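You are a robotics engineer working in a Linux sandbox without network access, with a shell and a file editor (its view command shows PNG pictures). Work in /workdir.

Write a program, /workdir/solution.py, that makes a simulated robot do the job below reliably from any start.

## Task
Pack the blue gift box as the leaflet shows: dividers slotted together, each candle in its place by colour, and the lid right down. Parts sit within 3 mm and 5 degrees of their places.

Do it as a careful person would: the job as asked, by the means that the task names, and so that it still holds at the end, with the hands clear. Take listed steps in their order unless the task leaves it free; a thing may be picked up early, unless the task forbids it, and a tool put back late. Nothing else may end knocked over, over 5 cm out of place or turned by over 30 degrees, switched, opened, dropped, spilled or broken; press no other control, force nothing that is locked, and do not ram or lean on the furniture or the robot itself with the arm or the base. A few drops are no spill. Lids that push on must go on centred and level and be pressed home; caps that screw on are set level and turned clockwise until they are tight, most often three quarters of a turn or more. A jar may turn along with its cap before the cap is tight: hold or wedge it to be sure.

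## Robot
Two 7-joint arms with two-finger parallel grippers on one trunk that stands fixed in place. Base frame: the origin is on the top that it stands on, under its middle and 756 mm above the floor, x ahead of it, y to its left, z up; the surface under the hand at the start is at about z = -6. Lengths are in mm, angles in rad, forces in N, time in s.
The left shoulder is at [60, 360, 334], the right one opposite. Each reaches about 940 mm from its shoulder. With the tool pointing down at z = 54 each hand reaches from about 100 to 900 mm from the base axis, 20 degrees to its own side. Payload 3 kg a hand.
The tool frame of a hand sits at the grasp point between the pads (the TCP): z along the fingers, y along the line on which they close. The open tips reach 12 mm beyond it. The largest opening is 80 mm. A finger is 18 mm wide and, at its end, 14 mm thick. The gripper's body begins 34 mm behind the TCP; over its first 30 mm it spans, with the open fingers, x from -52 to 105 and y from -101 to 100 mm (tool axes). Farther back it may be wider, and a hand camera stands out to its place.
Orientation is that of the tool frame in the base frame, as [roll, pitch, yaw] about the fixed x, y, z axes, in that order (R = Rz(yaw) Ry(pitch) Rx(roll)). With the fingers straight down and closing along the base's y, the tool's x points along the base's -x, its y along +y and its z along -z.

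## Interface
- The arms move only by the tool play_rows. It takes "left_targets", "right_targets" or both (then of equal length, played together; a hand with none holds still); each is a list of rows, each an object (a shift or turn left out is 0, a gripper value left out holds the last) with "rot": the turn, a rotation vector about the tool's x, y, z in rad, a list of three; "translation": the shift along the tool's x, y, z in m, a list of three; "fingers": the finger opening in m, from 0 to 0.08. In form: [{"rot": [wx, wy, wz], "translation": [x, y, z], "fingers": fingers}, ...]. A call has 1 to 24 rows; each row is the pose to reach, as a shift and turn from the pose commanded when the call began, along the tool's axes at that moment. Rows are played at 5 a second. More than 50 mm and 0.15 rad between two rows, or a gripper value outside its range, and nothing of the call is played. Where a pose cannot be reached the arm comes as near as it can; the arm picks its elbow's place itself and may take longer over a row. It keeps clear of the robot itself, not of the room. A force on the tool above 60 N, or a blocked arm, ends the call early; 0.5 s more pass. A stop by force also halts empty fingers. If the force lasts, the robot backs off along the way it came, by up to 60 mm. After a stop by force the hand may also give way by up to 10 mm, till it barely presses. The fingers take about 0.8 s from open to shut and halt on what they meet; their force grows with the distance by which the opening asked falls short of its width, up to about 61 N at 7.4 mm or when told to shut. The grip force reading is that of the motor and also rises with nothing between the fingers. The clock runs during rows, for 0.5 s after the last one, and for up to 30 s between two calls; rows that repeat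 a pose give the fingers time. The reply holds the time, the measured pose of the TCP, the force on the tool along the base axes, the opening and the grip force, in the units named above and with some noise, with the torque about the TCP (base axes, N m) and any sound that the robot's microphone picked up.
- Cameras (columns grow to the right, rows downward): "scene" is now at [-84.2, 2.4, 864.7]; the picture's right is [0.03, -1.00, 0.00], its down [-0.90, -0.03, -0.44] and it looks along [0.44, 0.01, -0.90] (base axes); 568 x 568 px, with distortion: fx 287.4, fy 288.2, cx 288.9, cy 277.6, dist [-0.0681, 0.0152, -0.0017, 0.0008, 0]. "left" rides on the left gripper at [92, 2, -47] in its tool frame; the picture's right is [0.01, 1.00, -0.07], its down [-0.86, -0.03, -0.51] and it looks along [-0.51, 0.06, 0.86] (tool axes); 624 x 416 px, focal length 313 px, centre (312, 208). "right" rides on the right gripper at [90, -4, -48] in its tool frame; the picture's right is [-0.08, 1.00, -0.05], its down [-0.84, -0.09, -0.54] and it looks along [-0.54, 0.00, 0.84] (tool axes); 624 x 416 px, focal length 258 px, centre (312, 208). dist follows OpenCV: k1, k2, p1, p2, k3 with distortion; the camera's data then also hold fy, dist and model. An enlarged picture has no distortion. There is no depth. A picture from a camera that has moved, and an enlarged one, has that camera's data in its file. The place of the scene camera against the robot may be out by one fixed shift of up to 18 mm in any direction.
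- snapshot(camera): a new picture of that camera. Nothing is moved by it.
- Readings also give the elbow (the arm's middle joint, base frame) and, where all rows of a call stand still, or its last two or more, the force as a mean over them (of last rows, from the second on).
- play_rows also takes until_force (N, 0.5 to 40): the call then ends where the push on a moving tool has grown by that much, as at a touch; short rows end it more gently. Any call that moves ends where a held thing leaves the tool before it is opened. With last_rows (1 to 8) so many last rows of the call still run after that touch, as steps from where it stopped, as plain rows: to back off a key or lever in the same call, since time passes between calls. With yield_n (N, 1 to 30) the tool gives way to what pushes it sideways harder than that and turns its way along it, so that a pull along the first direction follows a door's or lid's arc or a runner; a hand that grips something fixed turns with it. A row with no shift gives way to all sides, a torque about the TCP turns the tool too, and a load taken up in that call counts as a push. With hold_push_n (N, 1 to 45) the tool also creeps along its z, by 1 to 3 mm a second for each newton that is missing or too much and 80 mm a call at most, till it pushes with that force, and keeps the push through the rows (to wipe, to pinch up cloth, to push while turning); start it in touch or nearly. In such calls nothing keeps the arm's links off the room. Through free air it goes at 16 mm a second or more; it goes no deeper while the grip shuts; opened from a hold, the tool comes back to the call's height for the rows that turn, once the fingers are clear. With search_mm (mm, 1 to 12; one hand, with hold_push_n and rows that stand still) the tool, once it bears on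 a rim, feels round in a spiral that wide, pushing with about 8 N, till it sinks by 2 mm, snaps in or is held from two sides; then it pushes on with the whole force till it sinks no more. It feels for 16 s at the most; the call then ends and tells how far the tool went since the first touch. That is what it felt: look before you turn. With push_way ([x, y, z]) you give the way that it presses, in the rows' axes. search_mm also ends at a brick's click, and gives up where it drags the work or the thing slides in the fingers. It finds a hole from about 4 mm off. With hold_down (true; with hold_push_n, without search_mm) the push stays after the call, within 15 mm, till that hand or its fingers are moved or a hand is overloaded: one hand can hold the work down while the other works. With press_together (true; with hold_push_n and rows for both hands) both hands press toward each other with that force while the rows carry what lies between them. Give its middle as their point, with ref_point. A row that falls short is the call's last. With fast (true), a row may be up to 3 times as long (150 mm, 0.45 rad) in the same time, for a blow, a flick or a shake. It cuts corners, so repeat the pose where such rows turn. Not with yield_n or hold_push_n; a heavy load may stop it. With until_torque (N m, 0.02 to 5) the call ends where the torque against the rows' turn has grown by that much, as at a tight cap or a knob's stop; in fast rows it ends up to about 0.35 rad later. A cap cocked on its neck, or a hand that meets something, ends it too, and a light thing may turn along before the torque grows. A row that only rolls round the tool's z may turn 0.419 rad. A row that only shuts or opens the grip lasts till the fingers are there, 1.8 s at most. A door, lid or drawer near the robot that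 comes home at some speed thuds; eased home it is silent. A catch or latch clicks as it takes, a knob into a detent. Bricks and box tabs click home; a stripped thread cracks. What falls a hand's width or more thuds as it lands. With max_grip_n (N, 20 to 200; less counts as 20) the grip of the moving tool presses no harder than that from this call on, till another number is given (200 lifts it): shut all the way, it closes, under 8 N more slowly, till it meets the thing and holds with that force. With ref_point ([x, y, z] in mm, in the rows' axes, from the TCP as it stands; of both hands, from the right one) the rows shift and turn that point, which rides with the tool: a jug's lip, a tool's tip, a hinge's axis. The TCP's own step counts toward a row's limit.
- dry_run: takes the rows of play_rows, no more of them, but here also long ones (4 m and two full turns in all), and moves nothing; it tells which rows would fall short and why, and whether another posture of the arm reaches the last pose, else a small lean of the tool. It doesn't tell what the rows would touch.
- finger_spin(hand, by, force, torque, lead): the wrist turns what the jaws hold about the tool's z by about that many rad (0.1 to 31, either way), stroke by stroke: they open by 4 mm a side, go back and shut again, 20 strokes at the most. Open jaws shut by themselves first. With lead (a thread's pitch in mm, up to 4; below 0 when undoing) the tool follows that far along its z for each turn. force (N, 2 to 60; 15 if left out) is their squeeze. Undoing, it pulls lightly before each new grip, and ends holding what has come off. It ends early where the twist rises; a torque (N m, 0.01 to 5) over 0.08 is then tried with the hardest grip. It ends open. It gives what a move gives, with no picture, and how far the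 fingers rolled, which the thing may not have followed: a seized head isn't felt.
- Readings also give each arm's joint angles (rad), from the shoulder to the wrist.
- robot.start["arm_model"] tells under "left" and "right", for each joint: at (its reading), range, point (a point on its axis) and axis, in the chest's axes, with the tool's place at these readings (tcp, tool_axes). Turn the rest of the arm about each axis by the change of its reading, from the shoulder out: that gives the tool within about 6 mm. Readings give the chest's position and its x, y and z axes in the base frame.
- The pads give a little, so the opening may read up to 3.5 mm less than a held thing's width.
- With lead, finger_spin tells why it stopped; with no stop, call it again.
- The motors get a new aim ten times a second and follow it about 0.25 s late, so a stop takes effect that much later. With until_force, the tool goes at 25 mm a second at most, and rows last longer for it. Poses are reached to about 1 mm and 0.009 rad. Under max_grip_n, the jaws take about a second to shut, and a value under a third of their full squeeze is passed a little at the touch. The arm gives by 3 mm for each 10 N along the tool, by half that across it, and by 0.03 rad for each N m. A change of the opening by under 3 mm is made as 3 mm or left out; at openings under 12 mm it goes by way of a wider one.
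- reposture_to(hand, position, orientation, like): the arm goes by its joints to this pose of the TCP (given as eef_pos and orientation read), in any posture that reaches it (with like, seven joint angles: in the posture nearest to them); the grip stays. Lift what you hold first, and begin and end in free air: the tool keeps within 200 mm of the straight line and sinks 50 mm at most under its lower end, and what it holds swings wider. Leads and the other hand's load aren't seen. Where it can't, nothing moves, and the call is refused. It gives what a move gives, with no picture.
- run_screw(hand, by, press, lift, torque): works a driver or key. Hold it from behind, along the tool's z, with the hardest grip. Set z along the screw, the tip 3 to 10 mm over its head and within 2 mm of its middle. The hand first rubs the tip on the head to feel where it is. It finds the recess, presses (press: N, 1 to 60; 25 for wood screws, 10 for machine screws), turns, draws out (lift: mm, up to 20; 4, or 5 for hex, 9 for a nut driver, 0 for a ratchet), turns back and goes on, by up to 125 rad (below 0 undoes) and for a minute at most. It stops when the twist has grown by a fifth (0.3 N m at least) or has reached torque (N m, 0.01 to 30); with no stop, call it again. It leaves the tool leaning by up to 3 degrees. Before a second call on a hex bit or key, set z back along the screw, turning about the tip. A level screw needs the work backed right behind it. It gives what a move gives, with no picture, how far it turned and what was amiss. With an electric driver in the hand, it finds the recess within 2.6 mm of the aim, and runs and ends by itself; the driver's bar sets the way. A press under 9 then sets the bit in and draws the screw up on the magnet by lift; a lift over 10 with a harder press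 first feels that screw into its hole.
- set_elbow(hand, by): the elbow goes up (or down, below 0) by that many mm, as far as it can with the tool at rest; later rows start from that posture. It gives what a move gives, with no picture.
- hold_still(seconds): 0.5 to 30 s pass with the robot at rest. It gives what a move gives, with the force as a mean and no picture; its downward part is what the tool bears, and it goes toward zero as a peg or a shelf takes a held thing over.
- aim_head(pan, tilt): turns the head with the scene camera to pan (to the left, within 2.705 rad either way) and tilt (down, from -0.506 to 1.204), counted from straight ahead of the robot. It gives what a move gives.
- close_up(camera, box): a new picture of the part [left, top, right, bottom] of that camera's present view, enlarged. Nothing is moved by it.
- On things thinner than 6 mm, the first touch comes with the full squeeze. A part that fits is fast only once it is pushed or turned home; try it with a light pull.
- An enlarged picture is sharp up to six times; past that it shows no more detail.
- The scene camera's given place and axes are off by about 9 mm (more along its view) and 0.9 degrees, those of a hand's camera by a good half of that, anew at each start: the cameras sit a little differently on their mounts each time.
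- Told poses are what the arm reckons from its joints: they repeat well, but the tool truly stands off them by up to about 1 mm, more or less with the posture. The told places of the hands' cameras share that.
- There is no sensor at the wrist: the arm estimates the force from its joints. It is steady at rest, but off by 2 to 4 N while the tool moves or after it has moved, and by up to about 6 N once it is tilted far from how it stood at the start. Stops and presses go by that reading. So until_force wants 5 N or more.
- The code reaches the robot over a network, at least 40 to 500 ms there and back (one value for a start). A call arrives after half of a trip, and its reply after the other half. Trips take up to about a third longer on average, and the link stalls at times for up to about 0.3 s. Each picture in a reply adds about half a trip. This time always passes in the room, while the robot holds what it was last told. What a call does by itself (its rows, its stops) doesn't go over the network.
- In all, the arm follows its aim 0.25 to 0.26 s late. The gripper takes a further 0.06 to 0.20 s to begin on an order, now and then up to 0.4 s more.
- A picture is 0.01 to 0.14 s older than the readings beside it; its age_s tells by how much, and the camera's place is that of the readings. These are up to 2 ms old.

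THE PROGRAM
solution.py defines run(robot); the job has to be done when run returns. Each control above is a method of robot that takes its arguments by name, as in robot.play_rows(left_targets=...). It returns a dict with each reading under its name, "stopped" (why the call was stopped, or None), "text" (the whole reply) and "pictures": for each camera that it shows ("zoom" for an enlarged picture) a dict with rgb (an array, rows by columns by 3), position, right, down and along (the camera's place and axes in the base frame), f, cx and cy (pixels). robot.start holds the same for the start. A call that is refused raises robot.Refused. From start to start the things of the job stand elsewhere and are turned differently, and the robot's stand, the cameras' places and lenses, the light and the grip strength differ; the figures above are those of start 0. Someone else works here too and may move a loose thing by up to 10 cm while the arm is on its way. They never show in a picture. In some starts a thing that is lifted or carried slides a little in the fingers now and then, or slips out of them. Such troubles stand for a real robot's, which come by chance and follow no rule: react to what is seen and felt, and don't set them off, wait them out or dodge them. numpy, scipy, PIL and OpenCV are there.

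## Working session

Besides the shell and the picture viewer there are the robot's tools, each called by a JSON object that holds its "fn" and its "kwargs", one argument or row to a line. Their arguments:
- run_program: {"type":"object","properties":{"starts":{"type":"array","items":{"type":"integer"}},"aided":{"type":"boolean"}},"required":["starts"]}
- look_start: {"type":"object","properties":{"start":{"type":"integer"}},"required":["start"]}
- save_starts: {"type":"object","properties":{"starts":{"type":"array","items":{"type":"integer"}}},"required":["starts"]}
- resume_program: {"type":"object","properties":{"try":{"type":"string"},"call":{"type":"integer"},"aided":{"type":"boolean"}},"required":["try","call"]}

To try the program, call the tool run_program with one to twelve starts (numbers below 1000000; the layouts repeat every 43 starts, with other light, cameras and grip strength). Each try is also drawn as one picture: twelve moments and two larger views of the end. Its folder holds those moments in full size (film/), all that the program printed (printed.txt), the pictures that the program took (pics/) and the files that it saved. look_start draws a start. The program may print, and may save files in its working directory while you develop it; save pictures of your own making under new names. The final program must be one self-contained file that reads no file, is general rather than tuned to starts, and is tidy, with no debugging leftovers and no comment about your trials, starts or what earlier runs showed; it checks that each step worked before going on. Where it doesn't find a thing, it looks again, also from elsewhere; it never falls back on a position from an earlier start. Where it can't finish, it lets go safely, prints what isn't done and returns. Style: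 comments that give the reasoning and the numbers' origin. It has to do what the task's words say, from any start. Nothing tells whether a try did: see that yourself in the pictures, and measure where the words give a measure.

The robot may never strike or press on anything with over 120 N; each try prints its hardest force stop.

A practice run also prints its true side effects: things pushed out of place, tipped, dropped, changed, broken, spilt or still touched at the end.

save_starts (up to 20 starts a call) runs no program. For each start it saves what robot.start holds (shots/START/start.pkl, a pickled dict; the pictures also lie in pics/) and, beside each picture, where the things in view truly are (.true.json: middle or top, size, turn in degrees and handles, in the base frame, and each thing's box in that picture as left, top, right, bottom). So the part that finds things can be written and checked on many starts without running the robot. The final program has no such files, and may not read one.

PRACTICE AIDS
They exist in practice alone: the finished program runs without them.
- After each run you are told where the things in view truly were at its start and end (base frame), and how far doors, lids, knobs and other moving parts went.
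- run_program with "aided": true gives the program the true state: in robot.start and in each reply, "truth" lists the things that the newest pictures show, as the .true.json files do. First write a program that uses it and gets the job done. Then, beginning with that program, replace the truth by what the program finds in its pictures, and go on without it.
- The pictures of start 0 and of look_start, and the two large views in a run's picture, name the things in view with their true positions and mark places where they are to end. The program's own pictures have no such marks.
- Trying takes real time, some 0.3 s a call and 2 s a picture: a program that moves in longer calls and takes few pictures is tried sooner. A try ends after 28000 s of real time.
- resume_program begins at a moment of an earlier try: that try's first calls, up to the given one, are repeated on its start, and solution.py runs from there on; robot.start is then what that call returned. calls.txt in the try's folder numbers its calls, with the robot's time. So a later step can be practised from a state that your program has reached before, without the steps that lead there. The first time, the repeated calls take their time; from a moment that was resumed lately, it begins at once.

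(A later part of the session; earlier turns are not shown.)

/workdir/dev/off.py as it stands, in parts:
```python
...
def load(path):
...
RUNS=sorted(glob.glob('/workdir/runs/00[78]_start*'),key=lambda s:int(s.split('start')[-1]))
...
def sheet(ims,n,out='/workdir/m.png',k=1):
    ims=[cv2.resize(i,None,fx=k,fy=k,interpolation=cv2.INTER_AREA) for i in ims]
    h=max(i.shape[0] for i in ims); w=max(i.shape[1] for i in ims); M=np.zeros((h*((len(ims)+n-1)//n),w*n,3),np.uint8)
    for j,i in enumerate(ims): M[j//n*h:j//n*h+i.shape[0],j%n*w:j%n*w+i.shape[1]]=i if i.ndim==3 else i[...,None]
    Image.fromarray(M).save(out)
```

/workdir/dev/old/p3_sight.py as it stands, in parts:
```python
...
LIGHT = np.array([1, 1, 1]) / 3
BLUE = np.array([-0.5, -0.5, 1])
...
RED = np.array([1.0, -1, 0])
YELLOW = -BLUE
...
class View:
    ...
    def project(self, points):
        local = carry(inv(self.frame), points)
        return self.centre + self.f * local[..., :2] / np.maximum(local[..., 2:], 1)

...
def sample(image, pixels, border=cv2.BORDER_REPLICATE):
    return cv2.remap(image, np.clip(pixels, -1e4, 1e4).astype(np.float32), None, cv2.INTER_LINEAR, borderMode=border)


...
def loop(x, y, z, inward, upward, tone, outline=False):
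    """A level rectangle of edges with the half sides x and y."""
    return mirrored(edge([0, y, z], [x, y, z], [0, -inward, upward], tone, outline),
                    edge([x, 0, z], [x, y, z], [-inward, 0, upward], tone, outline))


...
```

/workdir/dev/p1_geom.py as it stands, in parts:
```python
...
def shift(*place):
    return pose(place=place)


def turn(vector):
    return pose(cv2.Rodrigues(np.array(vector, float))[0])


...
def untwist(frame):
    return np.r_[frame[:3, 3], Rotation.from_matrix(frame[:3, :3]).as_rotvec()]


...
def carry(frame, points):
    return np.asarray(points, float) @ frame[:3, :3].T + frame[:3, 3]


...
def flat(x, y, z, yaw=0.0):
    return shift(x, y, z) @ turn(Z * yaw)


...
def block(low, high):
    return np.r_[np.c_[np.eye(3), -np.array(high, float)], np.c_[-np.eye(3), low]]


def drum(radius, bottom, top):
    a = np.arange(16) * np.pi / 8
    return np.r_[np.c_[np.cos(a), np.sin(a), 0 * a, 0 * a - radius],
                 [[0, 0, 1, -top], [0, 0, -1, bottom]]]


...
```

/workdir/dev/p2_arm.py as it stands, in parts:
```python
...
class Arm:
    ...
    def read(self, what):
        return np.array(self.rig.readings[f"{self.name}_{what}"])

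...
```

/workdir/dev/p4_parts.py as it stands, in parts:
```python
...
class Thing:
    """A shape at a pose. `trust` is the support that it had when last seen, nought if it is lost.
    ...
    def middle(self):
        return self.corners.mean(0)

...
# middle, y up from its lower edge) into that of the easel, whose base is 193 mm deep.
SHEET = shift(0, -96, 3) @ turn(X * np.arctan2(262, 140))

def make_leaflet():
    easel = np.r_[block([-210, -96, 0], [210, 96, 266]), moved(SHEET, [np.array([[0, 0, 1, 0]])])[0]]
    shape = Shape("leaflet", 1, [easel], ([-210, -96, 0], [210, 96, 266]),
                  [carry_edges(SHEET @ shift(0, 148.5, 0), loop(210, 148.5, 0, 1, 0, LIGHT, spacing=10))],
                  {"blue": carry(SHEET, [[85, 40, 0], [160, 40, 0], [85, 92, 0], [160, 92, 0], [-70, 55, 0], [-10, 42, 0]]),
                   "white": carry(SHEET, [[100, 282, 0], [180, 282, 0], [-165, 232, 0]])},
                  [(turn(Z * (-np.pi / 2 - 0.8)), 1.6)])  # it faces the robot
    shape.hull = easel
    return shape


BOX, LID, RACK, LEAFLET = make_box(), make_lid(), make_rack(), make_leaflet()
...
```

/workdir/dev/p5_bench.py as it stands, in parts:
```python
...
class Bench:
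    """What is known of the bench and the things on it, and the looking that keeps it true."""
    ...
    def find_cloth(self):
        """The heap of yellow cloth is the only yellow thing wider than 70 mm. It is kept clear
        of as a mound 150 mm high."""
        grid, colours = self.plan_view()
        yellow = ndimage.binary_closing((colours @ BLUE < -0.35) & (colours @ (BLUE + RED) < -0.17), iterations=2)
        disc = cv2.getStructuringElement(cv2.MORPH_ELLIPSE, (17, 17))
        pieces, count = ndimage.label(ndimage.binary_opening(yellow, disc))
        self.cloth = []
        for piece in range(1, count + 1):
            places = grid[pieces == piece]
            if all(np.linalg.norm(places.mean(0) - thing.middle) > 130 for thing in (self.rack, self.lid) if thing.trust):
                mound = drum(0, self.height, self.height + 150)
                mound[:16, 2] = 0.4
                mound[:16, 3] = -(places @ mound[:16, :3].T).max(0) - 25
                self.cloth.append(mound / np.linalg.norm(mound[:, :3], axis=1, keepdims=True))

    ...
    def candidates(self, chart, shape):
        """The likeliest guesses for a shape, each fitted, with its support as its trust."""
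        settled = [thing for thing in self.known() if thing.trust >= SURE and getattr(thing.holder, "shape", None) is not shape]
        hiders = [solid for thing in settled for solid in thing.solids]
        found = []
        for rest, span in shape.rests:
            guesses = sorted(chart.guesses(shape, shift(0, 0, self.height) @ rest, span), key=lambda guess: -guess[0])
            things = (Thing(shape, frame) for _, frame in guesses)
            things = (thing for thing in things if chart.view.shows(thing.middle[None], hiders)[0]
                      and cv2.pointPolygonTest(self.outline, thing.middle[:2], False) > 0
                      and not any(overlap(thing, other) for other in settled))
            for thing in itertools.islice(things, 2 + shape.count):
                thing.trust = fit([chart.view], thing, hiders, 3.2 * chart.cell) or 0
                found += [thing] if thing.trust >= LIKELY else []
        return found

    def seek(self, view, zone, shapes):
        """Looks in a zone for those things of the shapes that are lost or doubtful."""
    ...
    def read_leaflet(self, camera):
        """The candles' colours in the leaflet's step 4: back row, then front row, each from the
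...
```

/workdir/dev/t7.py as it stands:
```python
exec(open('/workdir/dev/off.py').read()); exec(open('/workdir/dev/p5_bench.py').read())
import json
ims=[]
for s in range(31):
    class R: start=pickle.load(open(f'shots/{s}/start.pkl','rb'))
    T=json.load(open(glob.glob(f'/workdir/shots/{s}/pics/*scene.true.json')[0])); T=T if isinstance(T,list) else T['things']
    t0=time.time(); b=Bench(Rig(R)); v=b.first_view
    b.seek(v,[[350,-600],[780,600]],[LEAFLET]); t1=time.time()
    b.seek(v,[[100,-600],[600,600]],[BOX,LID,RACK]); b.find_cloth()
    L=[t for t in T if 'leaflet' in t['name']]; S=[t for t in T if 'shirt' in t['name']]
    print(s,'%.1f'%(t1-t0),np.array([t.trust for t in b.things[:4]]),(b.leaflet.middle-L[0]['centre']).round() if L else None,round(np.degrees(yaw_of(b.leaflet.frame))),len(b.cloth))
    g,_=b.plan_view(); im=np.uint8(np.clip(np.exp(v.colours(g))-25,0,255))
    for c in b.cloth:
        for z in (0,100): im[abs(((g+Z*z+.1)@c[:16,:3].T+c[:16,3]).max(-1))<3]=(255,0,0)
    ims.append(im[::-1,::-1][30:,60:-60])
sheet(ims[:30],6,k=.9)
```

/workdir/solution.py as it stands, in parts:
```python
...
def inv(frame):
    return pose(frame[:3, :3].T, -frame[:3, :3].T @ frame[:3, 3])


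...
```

View /workdir/m.png

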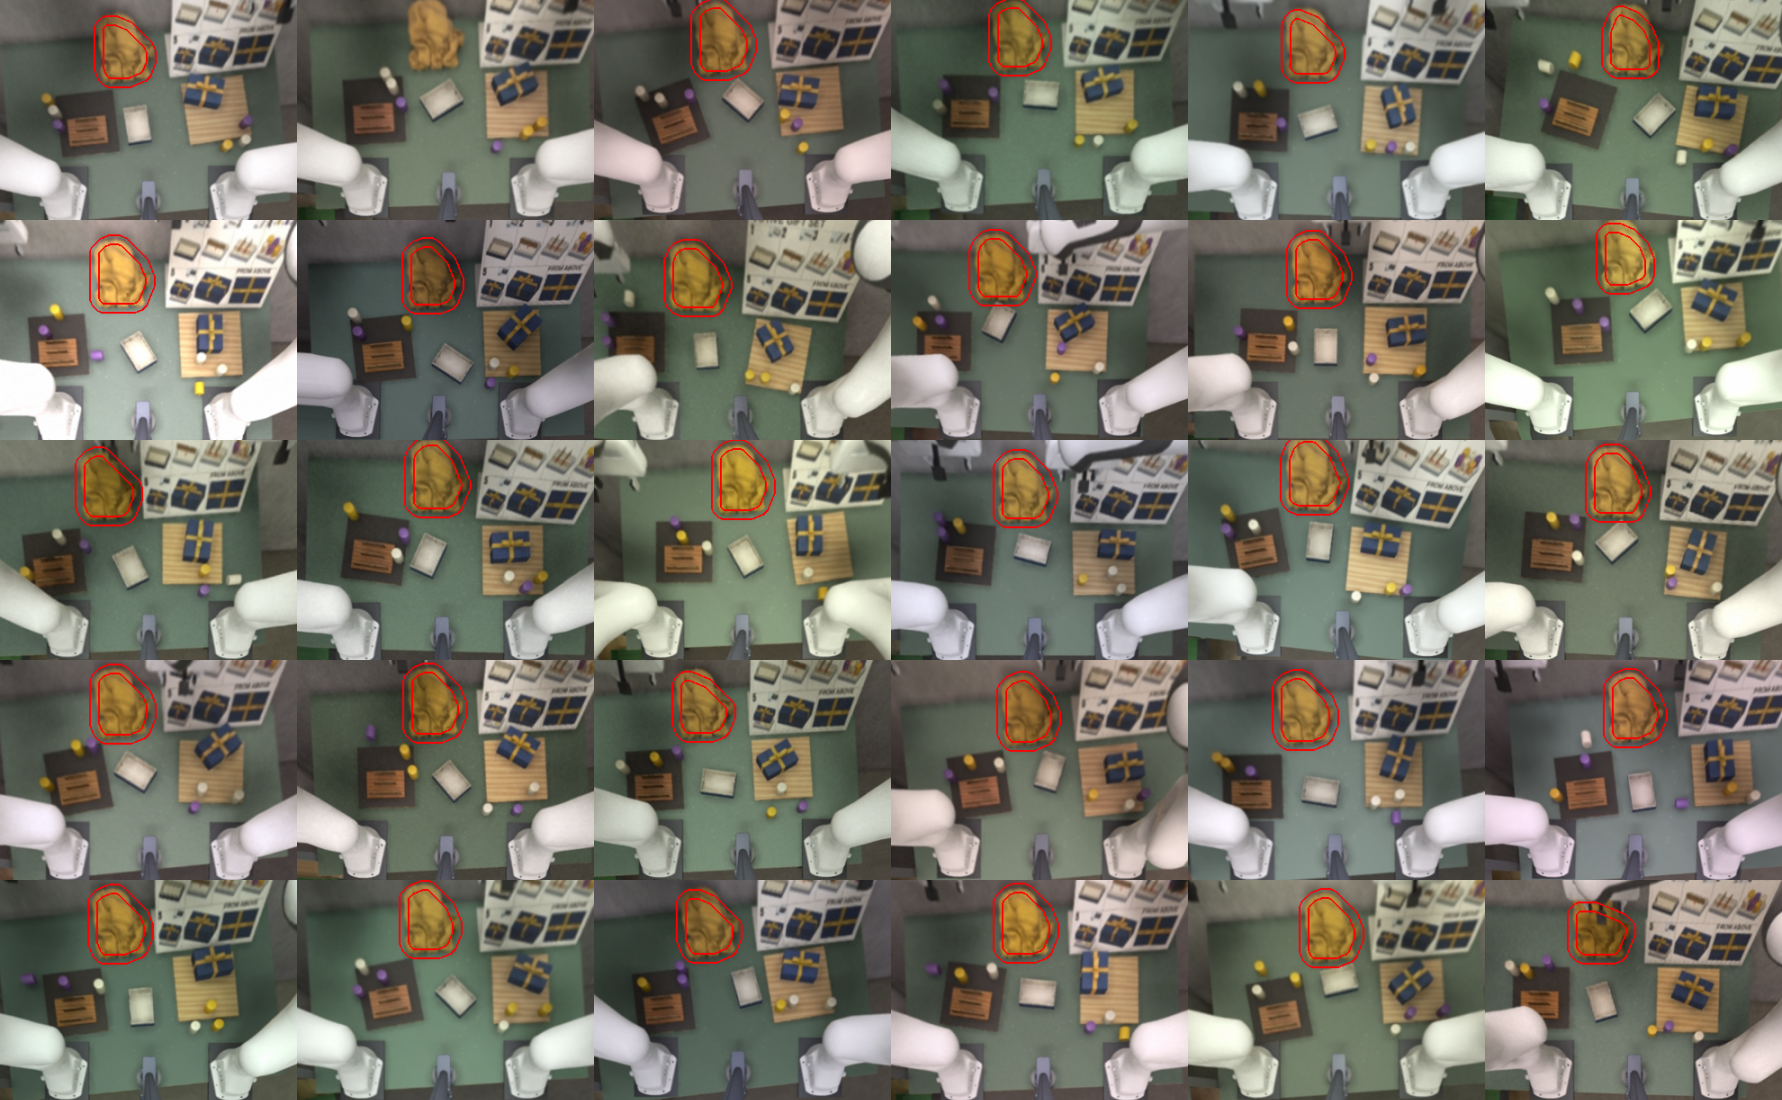

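```bash
cd /workdir && python3 - <<'E'
s=open('dev/p3_sight.py').read()
s=s.replace("rows = rows[(abs(rows[:, 5]) < 0.3) & (rows[:, 2] > thing.middle[2] - 12)]",
"""# Edges at the foot of a small thing show or hide with its place in the zone.
            rows = rows[(abs(rows[:, 5]) < 0.3) & ((rows[:, 2] > thing.middle[2] - 12) | (shape is LEAFLET))]""")
s=s.replace("[2 * reach] * 3 + [lean, lean, 0.3]","[2 * reach, 2 * reach, 12, lean, lean, 0.3]")
open('dev/p3_sight.py','w').write(s)
s=open('dev/p4_parts.py').read()
s=s.replace("LIGHT, spacing=10))],","LIGHT, spacing=10)),\n                   carry_edges(SHEET @ shift(123.5, 64.5, 0), loop(67.5, 47, 0, 1, 0, -LIGHT, spacing=10))],")
open('dev/p4_parts.py','w').write(s)
s=open('dev/p5_bench.py').read()
old=s[s.index("        yellow = ndimage.binary_closing"):s.index("                mound = drum(")]
s=s.replace(old,'''        warm = ndimage.binary_closing(colours @ BLUE < -0.3, iterations=2)
        pieces, count = ndimage.label(ndimage.binary_opening(warm, cv2.getStructuringElement(cv2.MORPH_ELLIPSE, (17, 17))))
        self.cloth = []
        for piece in range(1, count + 1):
            places, colour = grid[pieces == piece], colours[pieces == piece].mean(0)
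            print(places.mean(0).round()[:2],(colour @ YELLOW / (colour @ RED)).round(1),end=' ')
            if colour @ YELLOW > 1.8 * colour @ RED:  # wood is redder
''')
open('dev/p5_bench.py','w').write(s)
E
python3 dev/t7.py
```

```text
[290. 273.] 1.0 [655. 113.] 1.8 0 0.3 [0.   0.93 0.7  0.79] [-25.   4.  19.] -83 0
[715.  57.] 1.4 1 0.3 [0.   0.66 0.66 0.68] [ 36. -42.  -2.] -87 0
[321. 298.] 1.0 [697.  97.] 2.1 2 0.3 [0.69 0.94 0.7  0.82] [ 51. -32.  -3.] -85 1
[ 354. -304.] 1.4 [369. 305.] 1.0 [710. 100.] 1.8 3 0.3 [0.   0.92 0.66 0.93] [ 17. -24.  21.] -86 1
[331. 391.] 0.9 [673. 114.] 1.8 4 0.2 [0.   0.84 0.7  0.  ] [-590.  313.    5.] 0 0
[ 277. -301.] 1.5 [358. 255.] 1.1 [689.   4.] 1.7 5 0.3 [0.   0.68 0.66 0.63] [ 2.  2. -0.] -95 0
[286. 398.] 1.2 [629. 131.] 2.1 6 0.3 [0.63 0.94 0.   0.71] [-22.  19.   3.] -90 1
[ 268. -311.] 1.6 [269. 274.] 1.3 [ 428. -214.] 1.5 [623.  66.] 1.8 7 0.3 [0.62 0.95 0.75 0.75] [-1. 13. -4.] -88 0
[316. 429.] 0.9 [320. 518.] 0.9 [613. 209.] 2.0 8 0.2 [0.   0.88 0.   0.78] [ 3. 14.  5.] -95 1
[320. 423.] 0.9 [658. 176.] 2.0 9 0.3 [0.67 0.68 0.   0.  ] [-588.  212.    4.] 0 1
[ 248. -296.] 1.5 [310. 308.] 1.1 [ 389. -177.] 1.3 [650.  89.] 1.8 10 0.3 [0.   0.93 0.74 0.73] [ 11. -22.   2.] -90 1
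[352. 238.] 0.9 [717.  40.] 1.7 11 0.3 [0.6  0.73 0.63 0.  ] [-673.  368.    2.] 0 0
[293. 426.] 1.2 [ 337. -164.] 1.5 [662. 188.] 2.3 12 0.2 [0.   0.81 0.69 0.96] [-4. -7. 15.] -86 1
[357. 324.] 0.9 [706.  46.] 1.8 13 0.3 [0.   0.6  0.78 0.61] [17. -0.  6.] -94 1
[348. 259.] 1.0 [ 477. -413.] 1.2 [694.   9.] 2.5 14 0.3 [0.67 0.88 0.   0.  ] [-656.  395.    5.] 0 1
[344. 335.] 1.0 [655.  75.] 2.1 15 0.3 [0.   0.93 0.61 0.96] [-8. 17.  7.] -91 1
[ 223. -239.] 2.2 [379. 354.] 1.0 [718. 107.] 1.8 16 0.2 [0.   0.83 0.75 0.74] [ 42. -57.  -4.] -99 2
[368. 362.] 1.0 [678.  79.] 1.9 17 0.2 [0.   0.58 0.74 0.  ] [-595.  352.    4.] 0 1
[308. 308.] 1.2 [ 351. -338.] 1.3 [ 370. -192.] 1.3 [676. 127.] 2.3 18 0.3 [0.62 0.67 0.69 0.81] [  3. -16.   1.] -86 1
[323. 264.] 0.9 [ 328. -285.] 1.1 [679.  59.] 2.1 19 0.3 [0.68 0.93 0.76 0.72] [ -8. -14.  16.] -87 1
[311. 389.] 0.9 [676. 182.] 1.7 20 0.3 [0.   0.9  0.69 0.75] [ 6.  1. 19.] -87 0
[290. 266.] 0.8 [644.  57.] 1.9 21 0.2 [0.   0.92 0.71 0.81] [ 21. -21.  -5.] -83 1
[280. 372.] 1.2 [ 313. -199.] 1.3 [ 320. -339.] 1.3 [ 459. -173.] 1.3 [650. 150.] 2.1 22 0.3 [0.   0.76 0.72 0.  ] [-614.  281.    3.] 0 1
[283. 207.] 1.2 [ 293. -407.] 1.5 [ 450. -484.] 1.4 [659.   4.] 1.8 23 0.3 [0.6  0.95 0.73 0.76] [ 16. -41.  -2.] -85 1
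[296. 322.] 1.2 [ 367. -246.] 1.5 [678. 136.] 1.8 24 0.3 [0.   0.94 0.73 0.76] [-7. -7. 13.] -83 1
[-54. 645.] 1.5 [337. 245.] 0.8 [696.  77.] 1.8 25 0.3 [0.69 0.94 0.67 0.95] [ 1.  5. 15.] -85 0
[301. 348.] 0.9 [ 344. -309.] 1.0 [ 371. -172.] 1.2 [680. 157.] 1.7 26 0.3 [0.59 0.93 0.72 0.64] [23. 14.  4.] -83 0
[-53. 666.] 1.9 [327. 302.] 1.1 [ 434. -376.] 1.2 [678.  72.] 2.3 27 0.3 [0.   0.94 0.68 0.78] [ -5. -13.  16.] -88 2
[267. 253.] 1.0 [657.  33.] 2.3 28 0.3 [0.   0.93 0.67 0.94] [  8. -11.  15.] -85 1
[ 274. -241.] 1.4 [332. 404.] 1.2 [ 429. -151.] 1.4 [633. 151.] 2.3 29 0.3 [0.   0.87 0.72 0.82] [ 5. -7. 18.] -91 1
[ 265. -361.] 1.4 [ 245. -209.] 1.3 [366. 279.] 1.1 [ 389. -237.] 1.3 [680.  37.] 1.8 30 0.2 [0.   0.88 0.   0.85] [-0.  5.  7.] -94 1
```

```bash
cd /workdir && python3 - <<'E'
s=open('dev/p5_bench.py').read()
old=s[s.index("            places, colour = grid[pieces"):s.index("                mound = drum(")]
s=s.replace(old,'''            places = grid[pieces == piece]
            if all(np.linalg.norm(places.mean(0) - thing.middle) > 260 for thing in (self.rack, self.lid) if thing.trust):
''').replace('''The heap of yellow cloth is the only yellow thing wider than 70 mm. It is kept clear
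        of as a mound 150 mm high.''','''A yellowish patch over 70 mm wide that isn't the wood round the rack or the lid is the
        heap of cloth. It is kept clear of as a mound 150 mm high.''')
open('dev/p5_bench.py','w').write(s)
E
cat > /tmp/a.py <<'E'
exec(open('/workdir/dev/off.py').read()); exec(open('/workdir/dev/p5_bench.py').read())
cal=pickle.load(open('/workdir/dev/cal.pkl','rb'))
ims=[]
for r in RUNS:
    V,truth,rig=load(r); fix,F,s=cal[r]; Thing.set_scale=s
    v=[v for v in V if v.tag=='gift box leaflet'][0]; t=[t for t in truth if t['name']==v.tag][0]
    b=Bench(rig); b.seek(v,[[350,-600],[780,600]],[LEAFLET]); u=b.leaflet.trust; b.leaflet.trust=0
    v.frame=v.told@fix['scene']; b.height=F[2,3]; b.seek(v,[[350,-600],[780,600]],[LEAFLET])
    T=flat(*t['centre'][:2],F[2,3],np.radians(t['yaw'])); L=Thing(LEAFLET,T); sup=fit([v],L,[],15,.05)
    b.look=lambda *a:v
    print(r[-3:],round(u,2),round(b.leaflet.trust,2),untwist(inv(T)@b.leaflet.frame)[:3],round(sup,2),untwist(inv(T@SHEET)@L.frame@SHEET)*[1,1,1,57,57,57],b.read_leaflet('scene'))
    g=np.stack(np.meshgrid(np.arange(-230,230,1.),np.arange(320,-20,-1.),[0]),-1)[:,:,0]
    im=sample(v.rgb,v.project(carry(L.frame@SHEET,g)))
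    for p in list(carry(inv(SHEET),LEAFLET.rows[:,:3]))+[[127, 227], [149, 222], [172, 216], [116, 210], [141, 205], [164, 200]]: cv2.circle(im,(round(p[0]+230),round(320-p[1])),1,(0,255,0),-1)
    ims.append(im)
sheet(ims[:4],2,k=1.6)
E
python3 /tmp/a.py
```

```text
rt0 0.0 0.61 [-2.86 -3.38  5.25] 0.88 [-1.96  4.51  8.31 -3.12  0.86 -0.05] None
rt5 0.0 0.64 [-1.64 -3.48  7.51] 0.89 [-1.25  8.06 12.79 -3.49  0.8   0.06] None
rt6 0.59 0.61 [-85.85 -12.82  21.35] 0.85 [-1.    7.47 12.62 -3.54 -0.14 -0.33] None
rt7 0.62 0.61 [-0.44 -3.58  4.78] 0.87 [-1.16  5.86 11.45 -3.17  0.36 -0.22] None
rt8 0.62 0.64 [-0.38  0.38  0.72] 0.88 [ 0.35  5.11  7.75 -3.7   0.26  0.23] None
t12 0.72 0.6 [-83.3  -13.1   17.46] 0.87 [-0.18  5.18 11.1  -3.11  0.95 -0.21] None
t14 0.76 0.68 [ -5.94 -10.56  16.46] 0.87 [-2.32  5.11  8.01 -3.19  0.57 -0.21] None
t23 0.0 0.71 [ -5.22 -11.65  17.15] 0.89 [-2.26  5.73 10.53 -2.87  0.65 -0.24] None
t24 0.0 0.61 [-1.49 -4.37  6.77] 0.83 [-2.24  5.53  9.45 -2.74  0.49 -0.34] None
t27 0.62 0.66 [ -4.39 -11.54  17.02] 0.84 [-2.06  6.22 11.04 -3.08  0.65 -0.11] None
```

View /workdir/m.png

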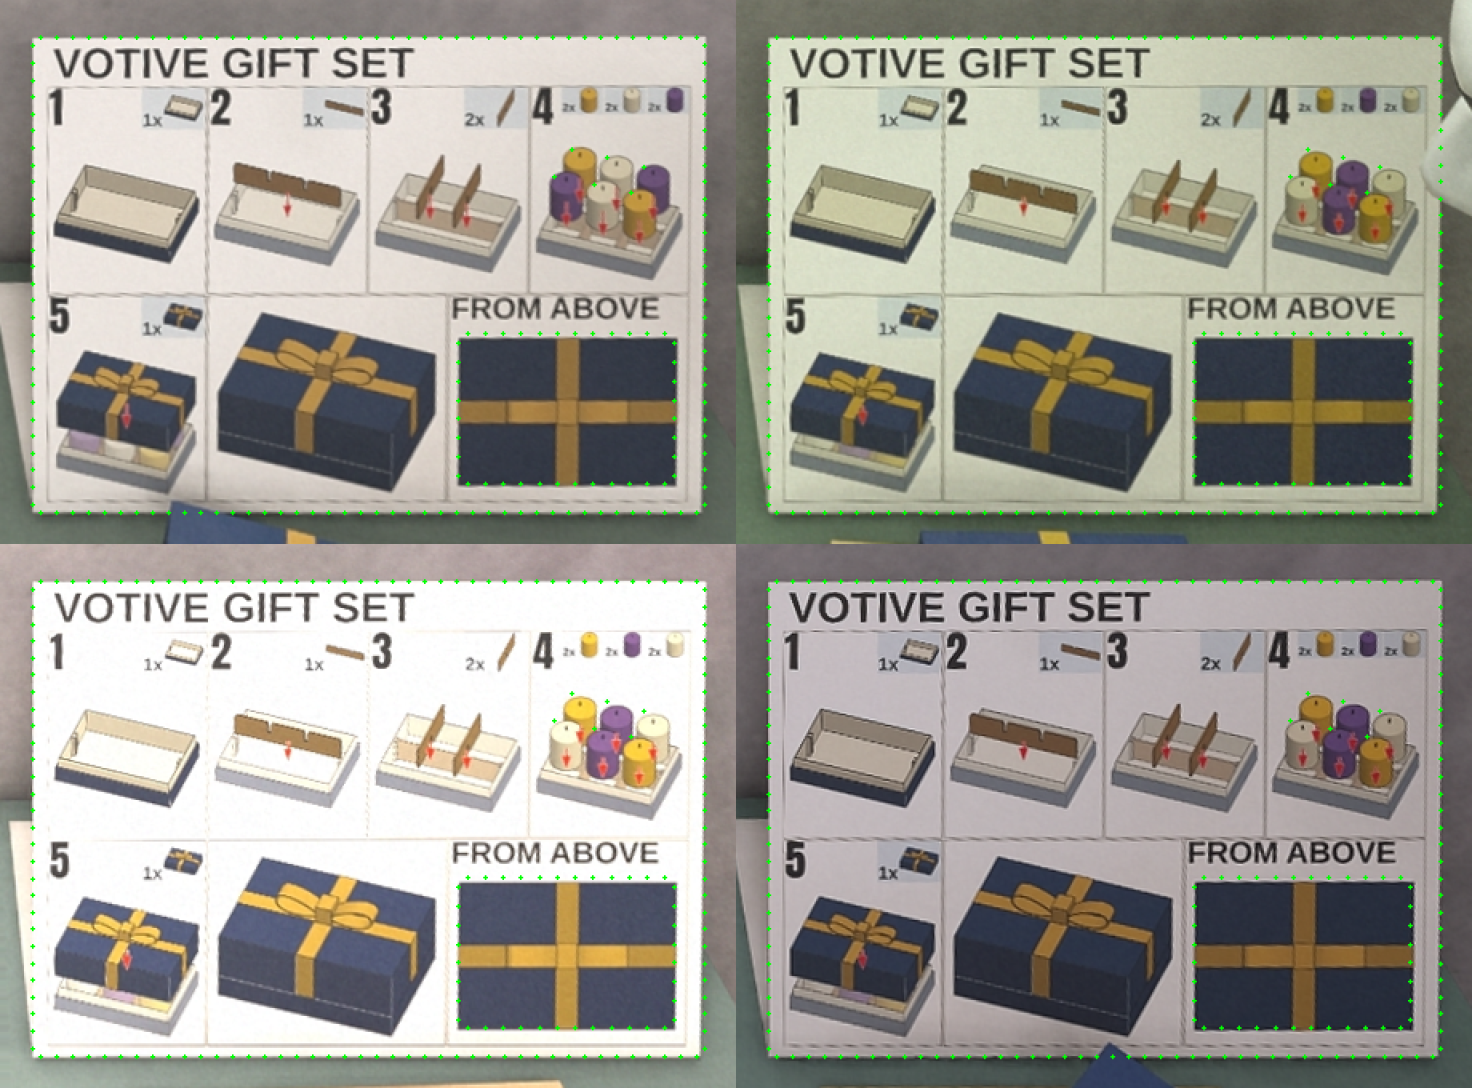

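```bash
cd /workdir && python3 - <<'E'
s=open('dev/p4_parts.py').read()
s=s.replace("SHEET = shift(0, -96, 3) @ turn(X * np.arctan2(262, 140))","SHEET = shift(0, -100, 11) @ turn(X * np.radians(58.7))")
s=s.replace("block([-210, -96, 0], [210, 96, 266])","block([-210, -100, 0], [210, 96, 264])").replace("([-210, -96, 0], [210, 96, 266])","([-210, -100, 0], [210, 96, 266])")
s=s.replace("shift(123.5, 64.5, 0), loop(67.5, 47,","shift(124, 63, 0), loop(68, 46.5,")
open('dev/p4_parts.py','w').write(s)
s=open('dev/p5_bench.py').read()
s=s.replace("[[127, 227], [149, 222], [172, 216], [116, 210], [141, 205], [164, 200]]","[[132, 216], [156, 211], [179, 205], [123, 200], [146, 195], [169, 190]]")
s=s.replace("hiders, 3.2 * chart.cell) or 0","hiders, 3.2 * chart.cell, 0.03 if shape is LEAFLET else 1e-4) or 0")
open('dev/p5_bench.py','w').write(s)
E
python3 /tmp/a.py; python3 dev/t7.py | awk '{print}' | cut -c1-70
```

```text
rt0 0.95 0.94 [-2.92 -1.06 -0.23] 0.95 [-1.75 -0.72  0.83  0.03  0.8   0.02] ['yellow', 'cream', 'purple', 'purple', 'cream', 'yellow']
rt5 0.95 0.96 [-2.52 -3.47  4.65] 0.97 [-1.04  2.55  5.38 -0.41  0.83  0.1 ] ['yellow', 'purple', 'cream', 'cream', 'purple', 'yellow']
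rt6 0.92 0.92 [-0.88 -3.71  4.29] 0.92 [-1.17  2.12  5.59 -0.21  0.01 -0.35] ['yellow', 'purple', 'cream', 'cream', 'purple', 'yellow']
rt7 0.94 0.95 [-0.88 -3.23  2.06] 0.95 [-0.67  0.36  3.98 -0.16  0.21 -0.15] ['yellow', 'purple', 'cream', 'cream', 'purple', 'yellow']
rt8 0.96 0.96 [-0.49 -0.4  -0.73] 0.96 [ 0.28 -0.09  0.33 -0.48  0.4   0.2 ] ['yellow', 'purple', 'cream', 'cream', 'purple', 'yellow']
t12 0.94 0.93 [ 0.35 -3.37  0.85] 0.93 [ 0.86 -0.28  3.66 -0.52  0.29  0.07] ['yellow', 'cream', 'purple', 'purple', 'cream', 'yellow']
t14 0.96 0.95 [-2.53 -0.58  0.1 ] 0.96 [-1.95 -0.08  0.64 -0.09  0.47 -0.13] ['yellow', 'purple', 'cream', 'cream', 'purple', 'yellow']
t23 0.96 0.96 [-2.18 -2.44  1.94] 0.96 [-1.64  0.32  3.09  0.06  0.45 -0.14] ['yellow', 'purple', 'cream', 'cream', 'purple', 'yellow']
t24 0.95 0.95 [-1.45 -1.73  0.6 ] 0.96 [-1.74 -0.16  1.98 -0.1   0.07 -0.32] ['yellow', 'purple', 'cream', 'cream', 'purple', 'yellow']
t27 0.92 0.91 [-2.41 -2.64  2.43] 0.91 [-1.62  0.84  3.59 -0.04  0.55 -0.02] ['yellow', 'cream', 'purple', 'purple', 'cream', 'yellow']
0 0.3 [0.   0.93 0.7  0.96] [-25.   3.  15.] -83 1
1 0.2 [0.   0.66 0.66 0.68] [ 34. -42.  -5.] -87 1
2 0.2 [0.69 0.94 0.7  0.92] [ 36. -16.  11.] -86 1
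3 0.2 [0.   0.92 0.66 0.95] [ 14. -24.  19.] -86 1
4 0.2 [0.   0.84 0.7  0.  ] [-590.  311.    5.] 0 1
5 0.3 [0.   0.68 0.66 0.95] [-12.   5.  16.] -95 2
6 0.2 [0.63 0.94 0.   0.92] [-28.  21.   9.] -89 1
7 0.2 [0.62 0.95 0.75 0.97] [-8. 15.  2.] -88 1
8 0.3 [0.   0.88 0.   0.99] [ 1. 14.  7.] -95 1
9 0.3 [0.67 0.68 0.   0.94] [ 9.  4. -9.] -91 1
10 0.2 [0.   0.93 0.74 0.97] [ 2. -9. 10.] -91 1
11 0.3 [0.6  0.73 0.63 0.  ] [-673.  366.    2.] 0 1
12 0.2 [0.   0.81 0.69 0.97] [-2. -8.  8.] -86 1
13 0.2 [0.   0.6  0.78 0.7 ] [16.  0.  3.] -94 2
14 0.2 [0.67 0.88 0.   0.  ] [-656.  393.    5.] 0 2
15 0.3 [0.   0.93 0.61 0.94] [-11.  17.   6.] -91 1
16 0.3 [0.   0.83 0.75 0.73] [ 38. -57.  -5.] -98 1
17 0.3 [0.   0.58 0.74 0.97] [-6. 20. 17.] -93 2
18 0.3 [0.62 0.67 0.69 0.87] [ -4. -11.   5.] -86 2
19 0.3 [0.68 0.93 0.76 0.91] [-12. -14.  17.] -87 1
20 0.3 [0.   0.9  0.69 0.95] [ 3.  1. 18.] -87 1
21 0.2 [0.   0.92 0.71 0.84] [ 18. -21.  -5.] -83 1
22 0.3 [0.   0.76 0.72 0.  ] [-614.  279.    3.] 0 1
23 0.3 [0.6  0.95 0.73 0.85] [  9. -35.   2.] -85 1
24 0.3 [0.   0.94 0.73 0.94] [-13.  -7.  15.] -82 1
25 0.2 [0.69 0.94 0.67 0.94] [ 1.  4. 10.] -86 2
26 0.2 [0.59 0.93 0.72 0.91] [12. 15. 16.] -83 1
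27 0.3 [0.   0.94 0.68 0.9 ] [-11. -11.  15.] -88 2
28 0.3 [0.   0.93 0.67 0.92] [  7. -10.  11.] -85 1
29 0.3 [0.   0.87 0.72 0.91] [ 4. -5. 14.] -92 1
30 0.2 [0.   0.88 0.   0.94] [-3.  6.  5.] -93 4
```

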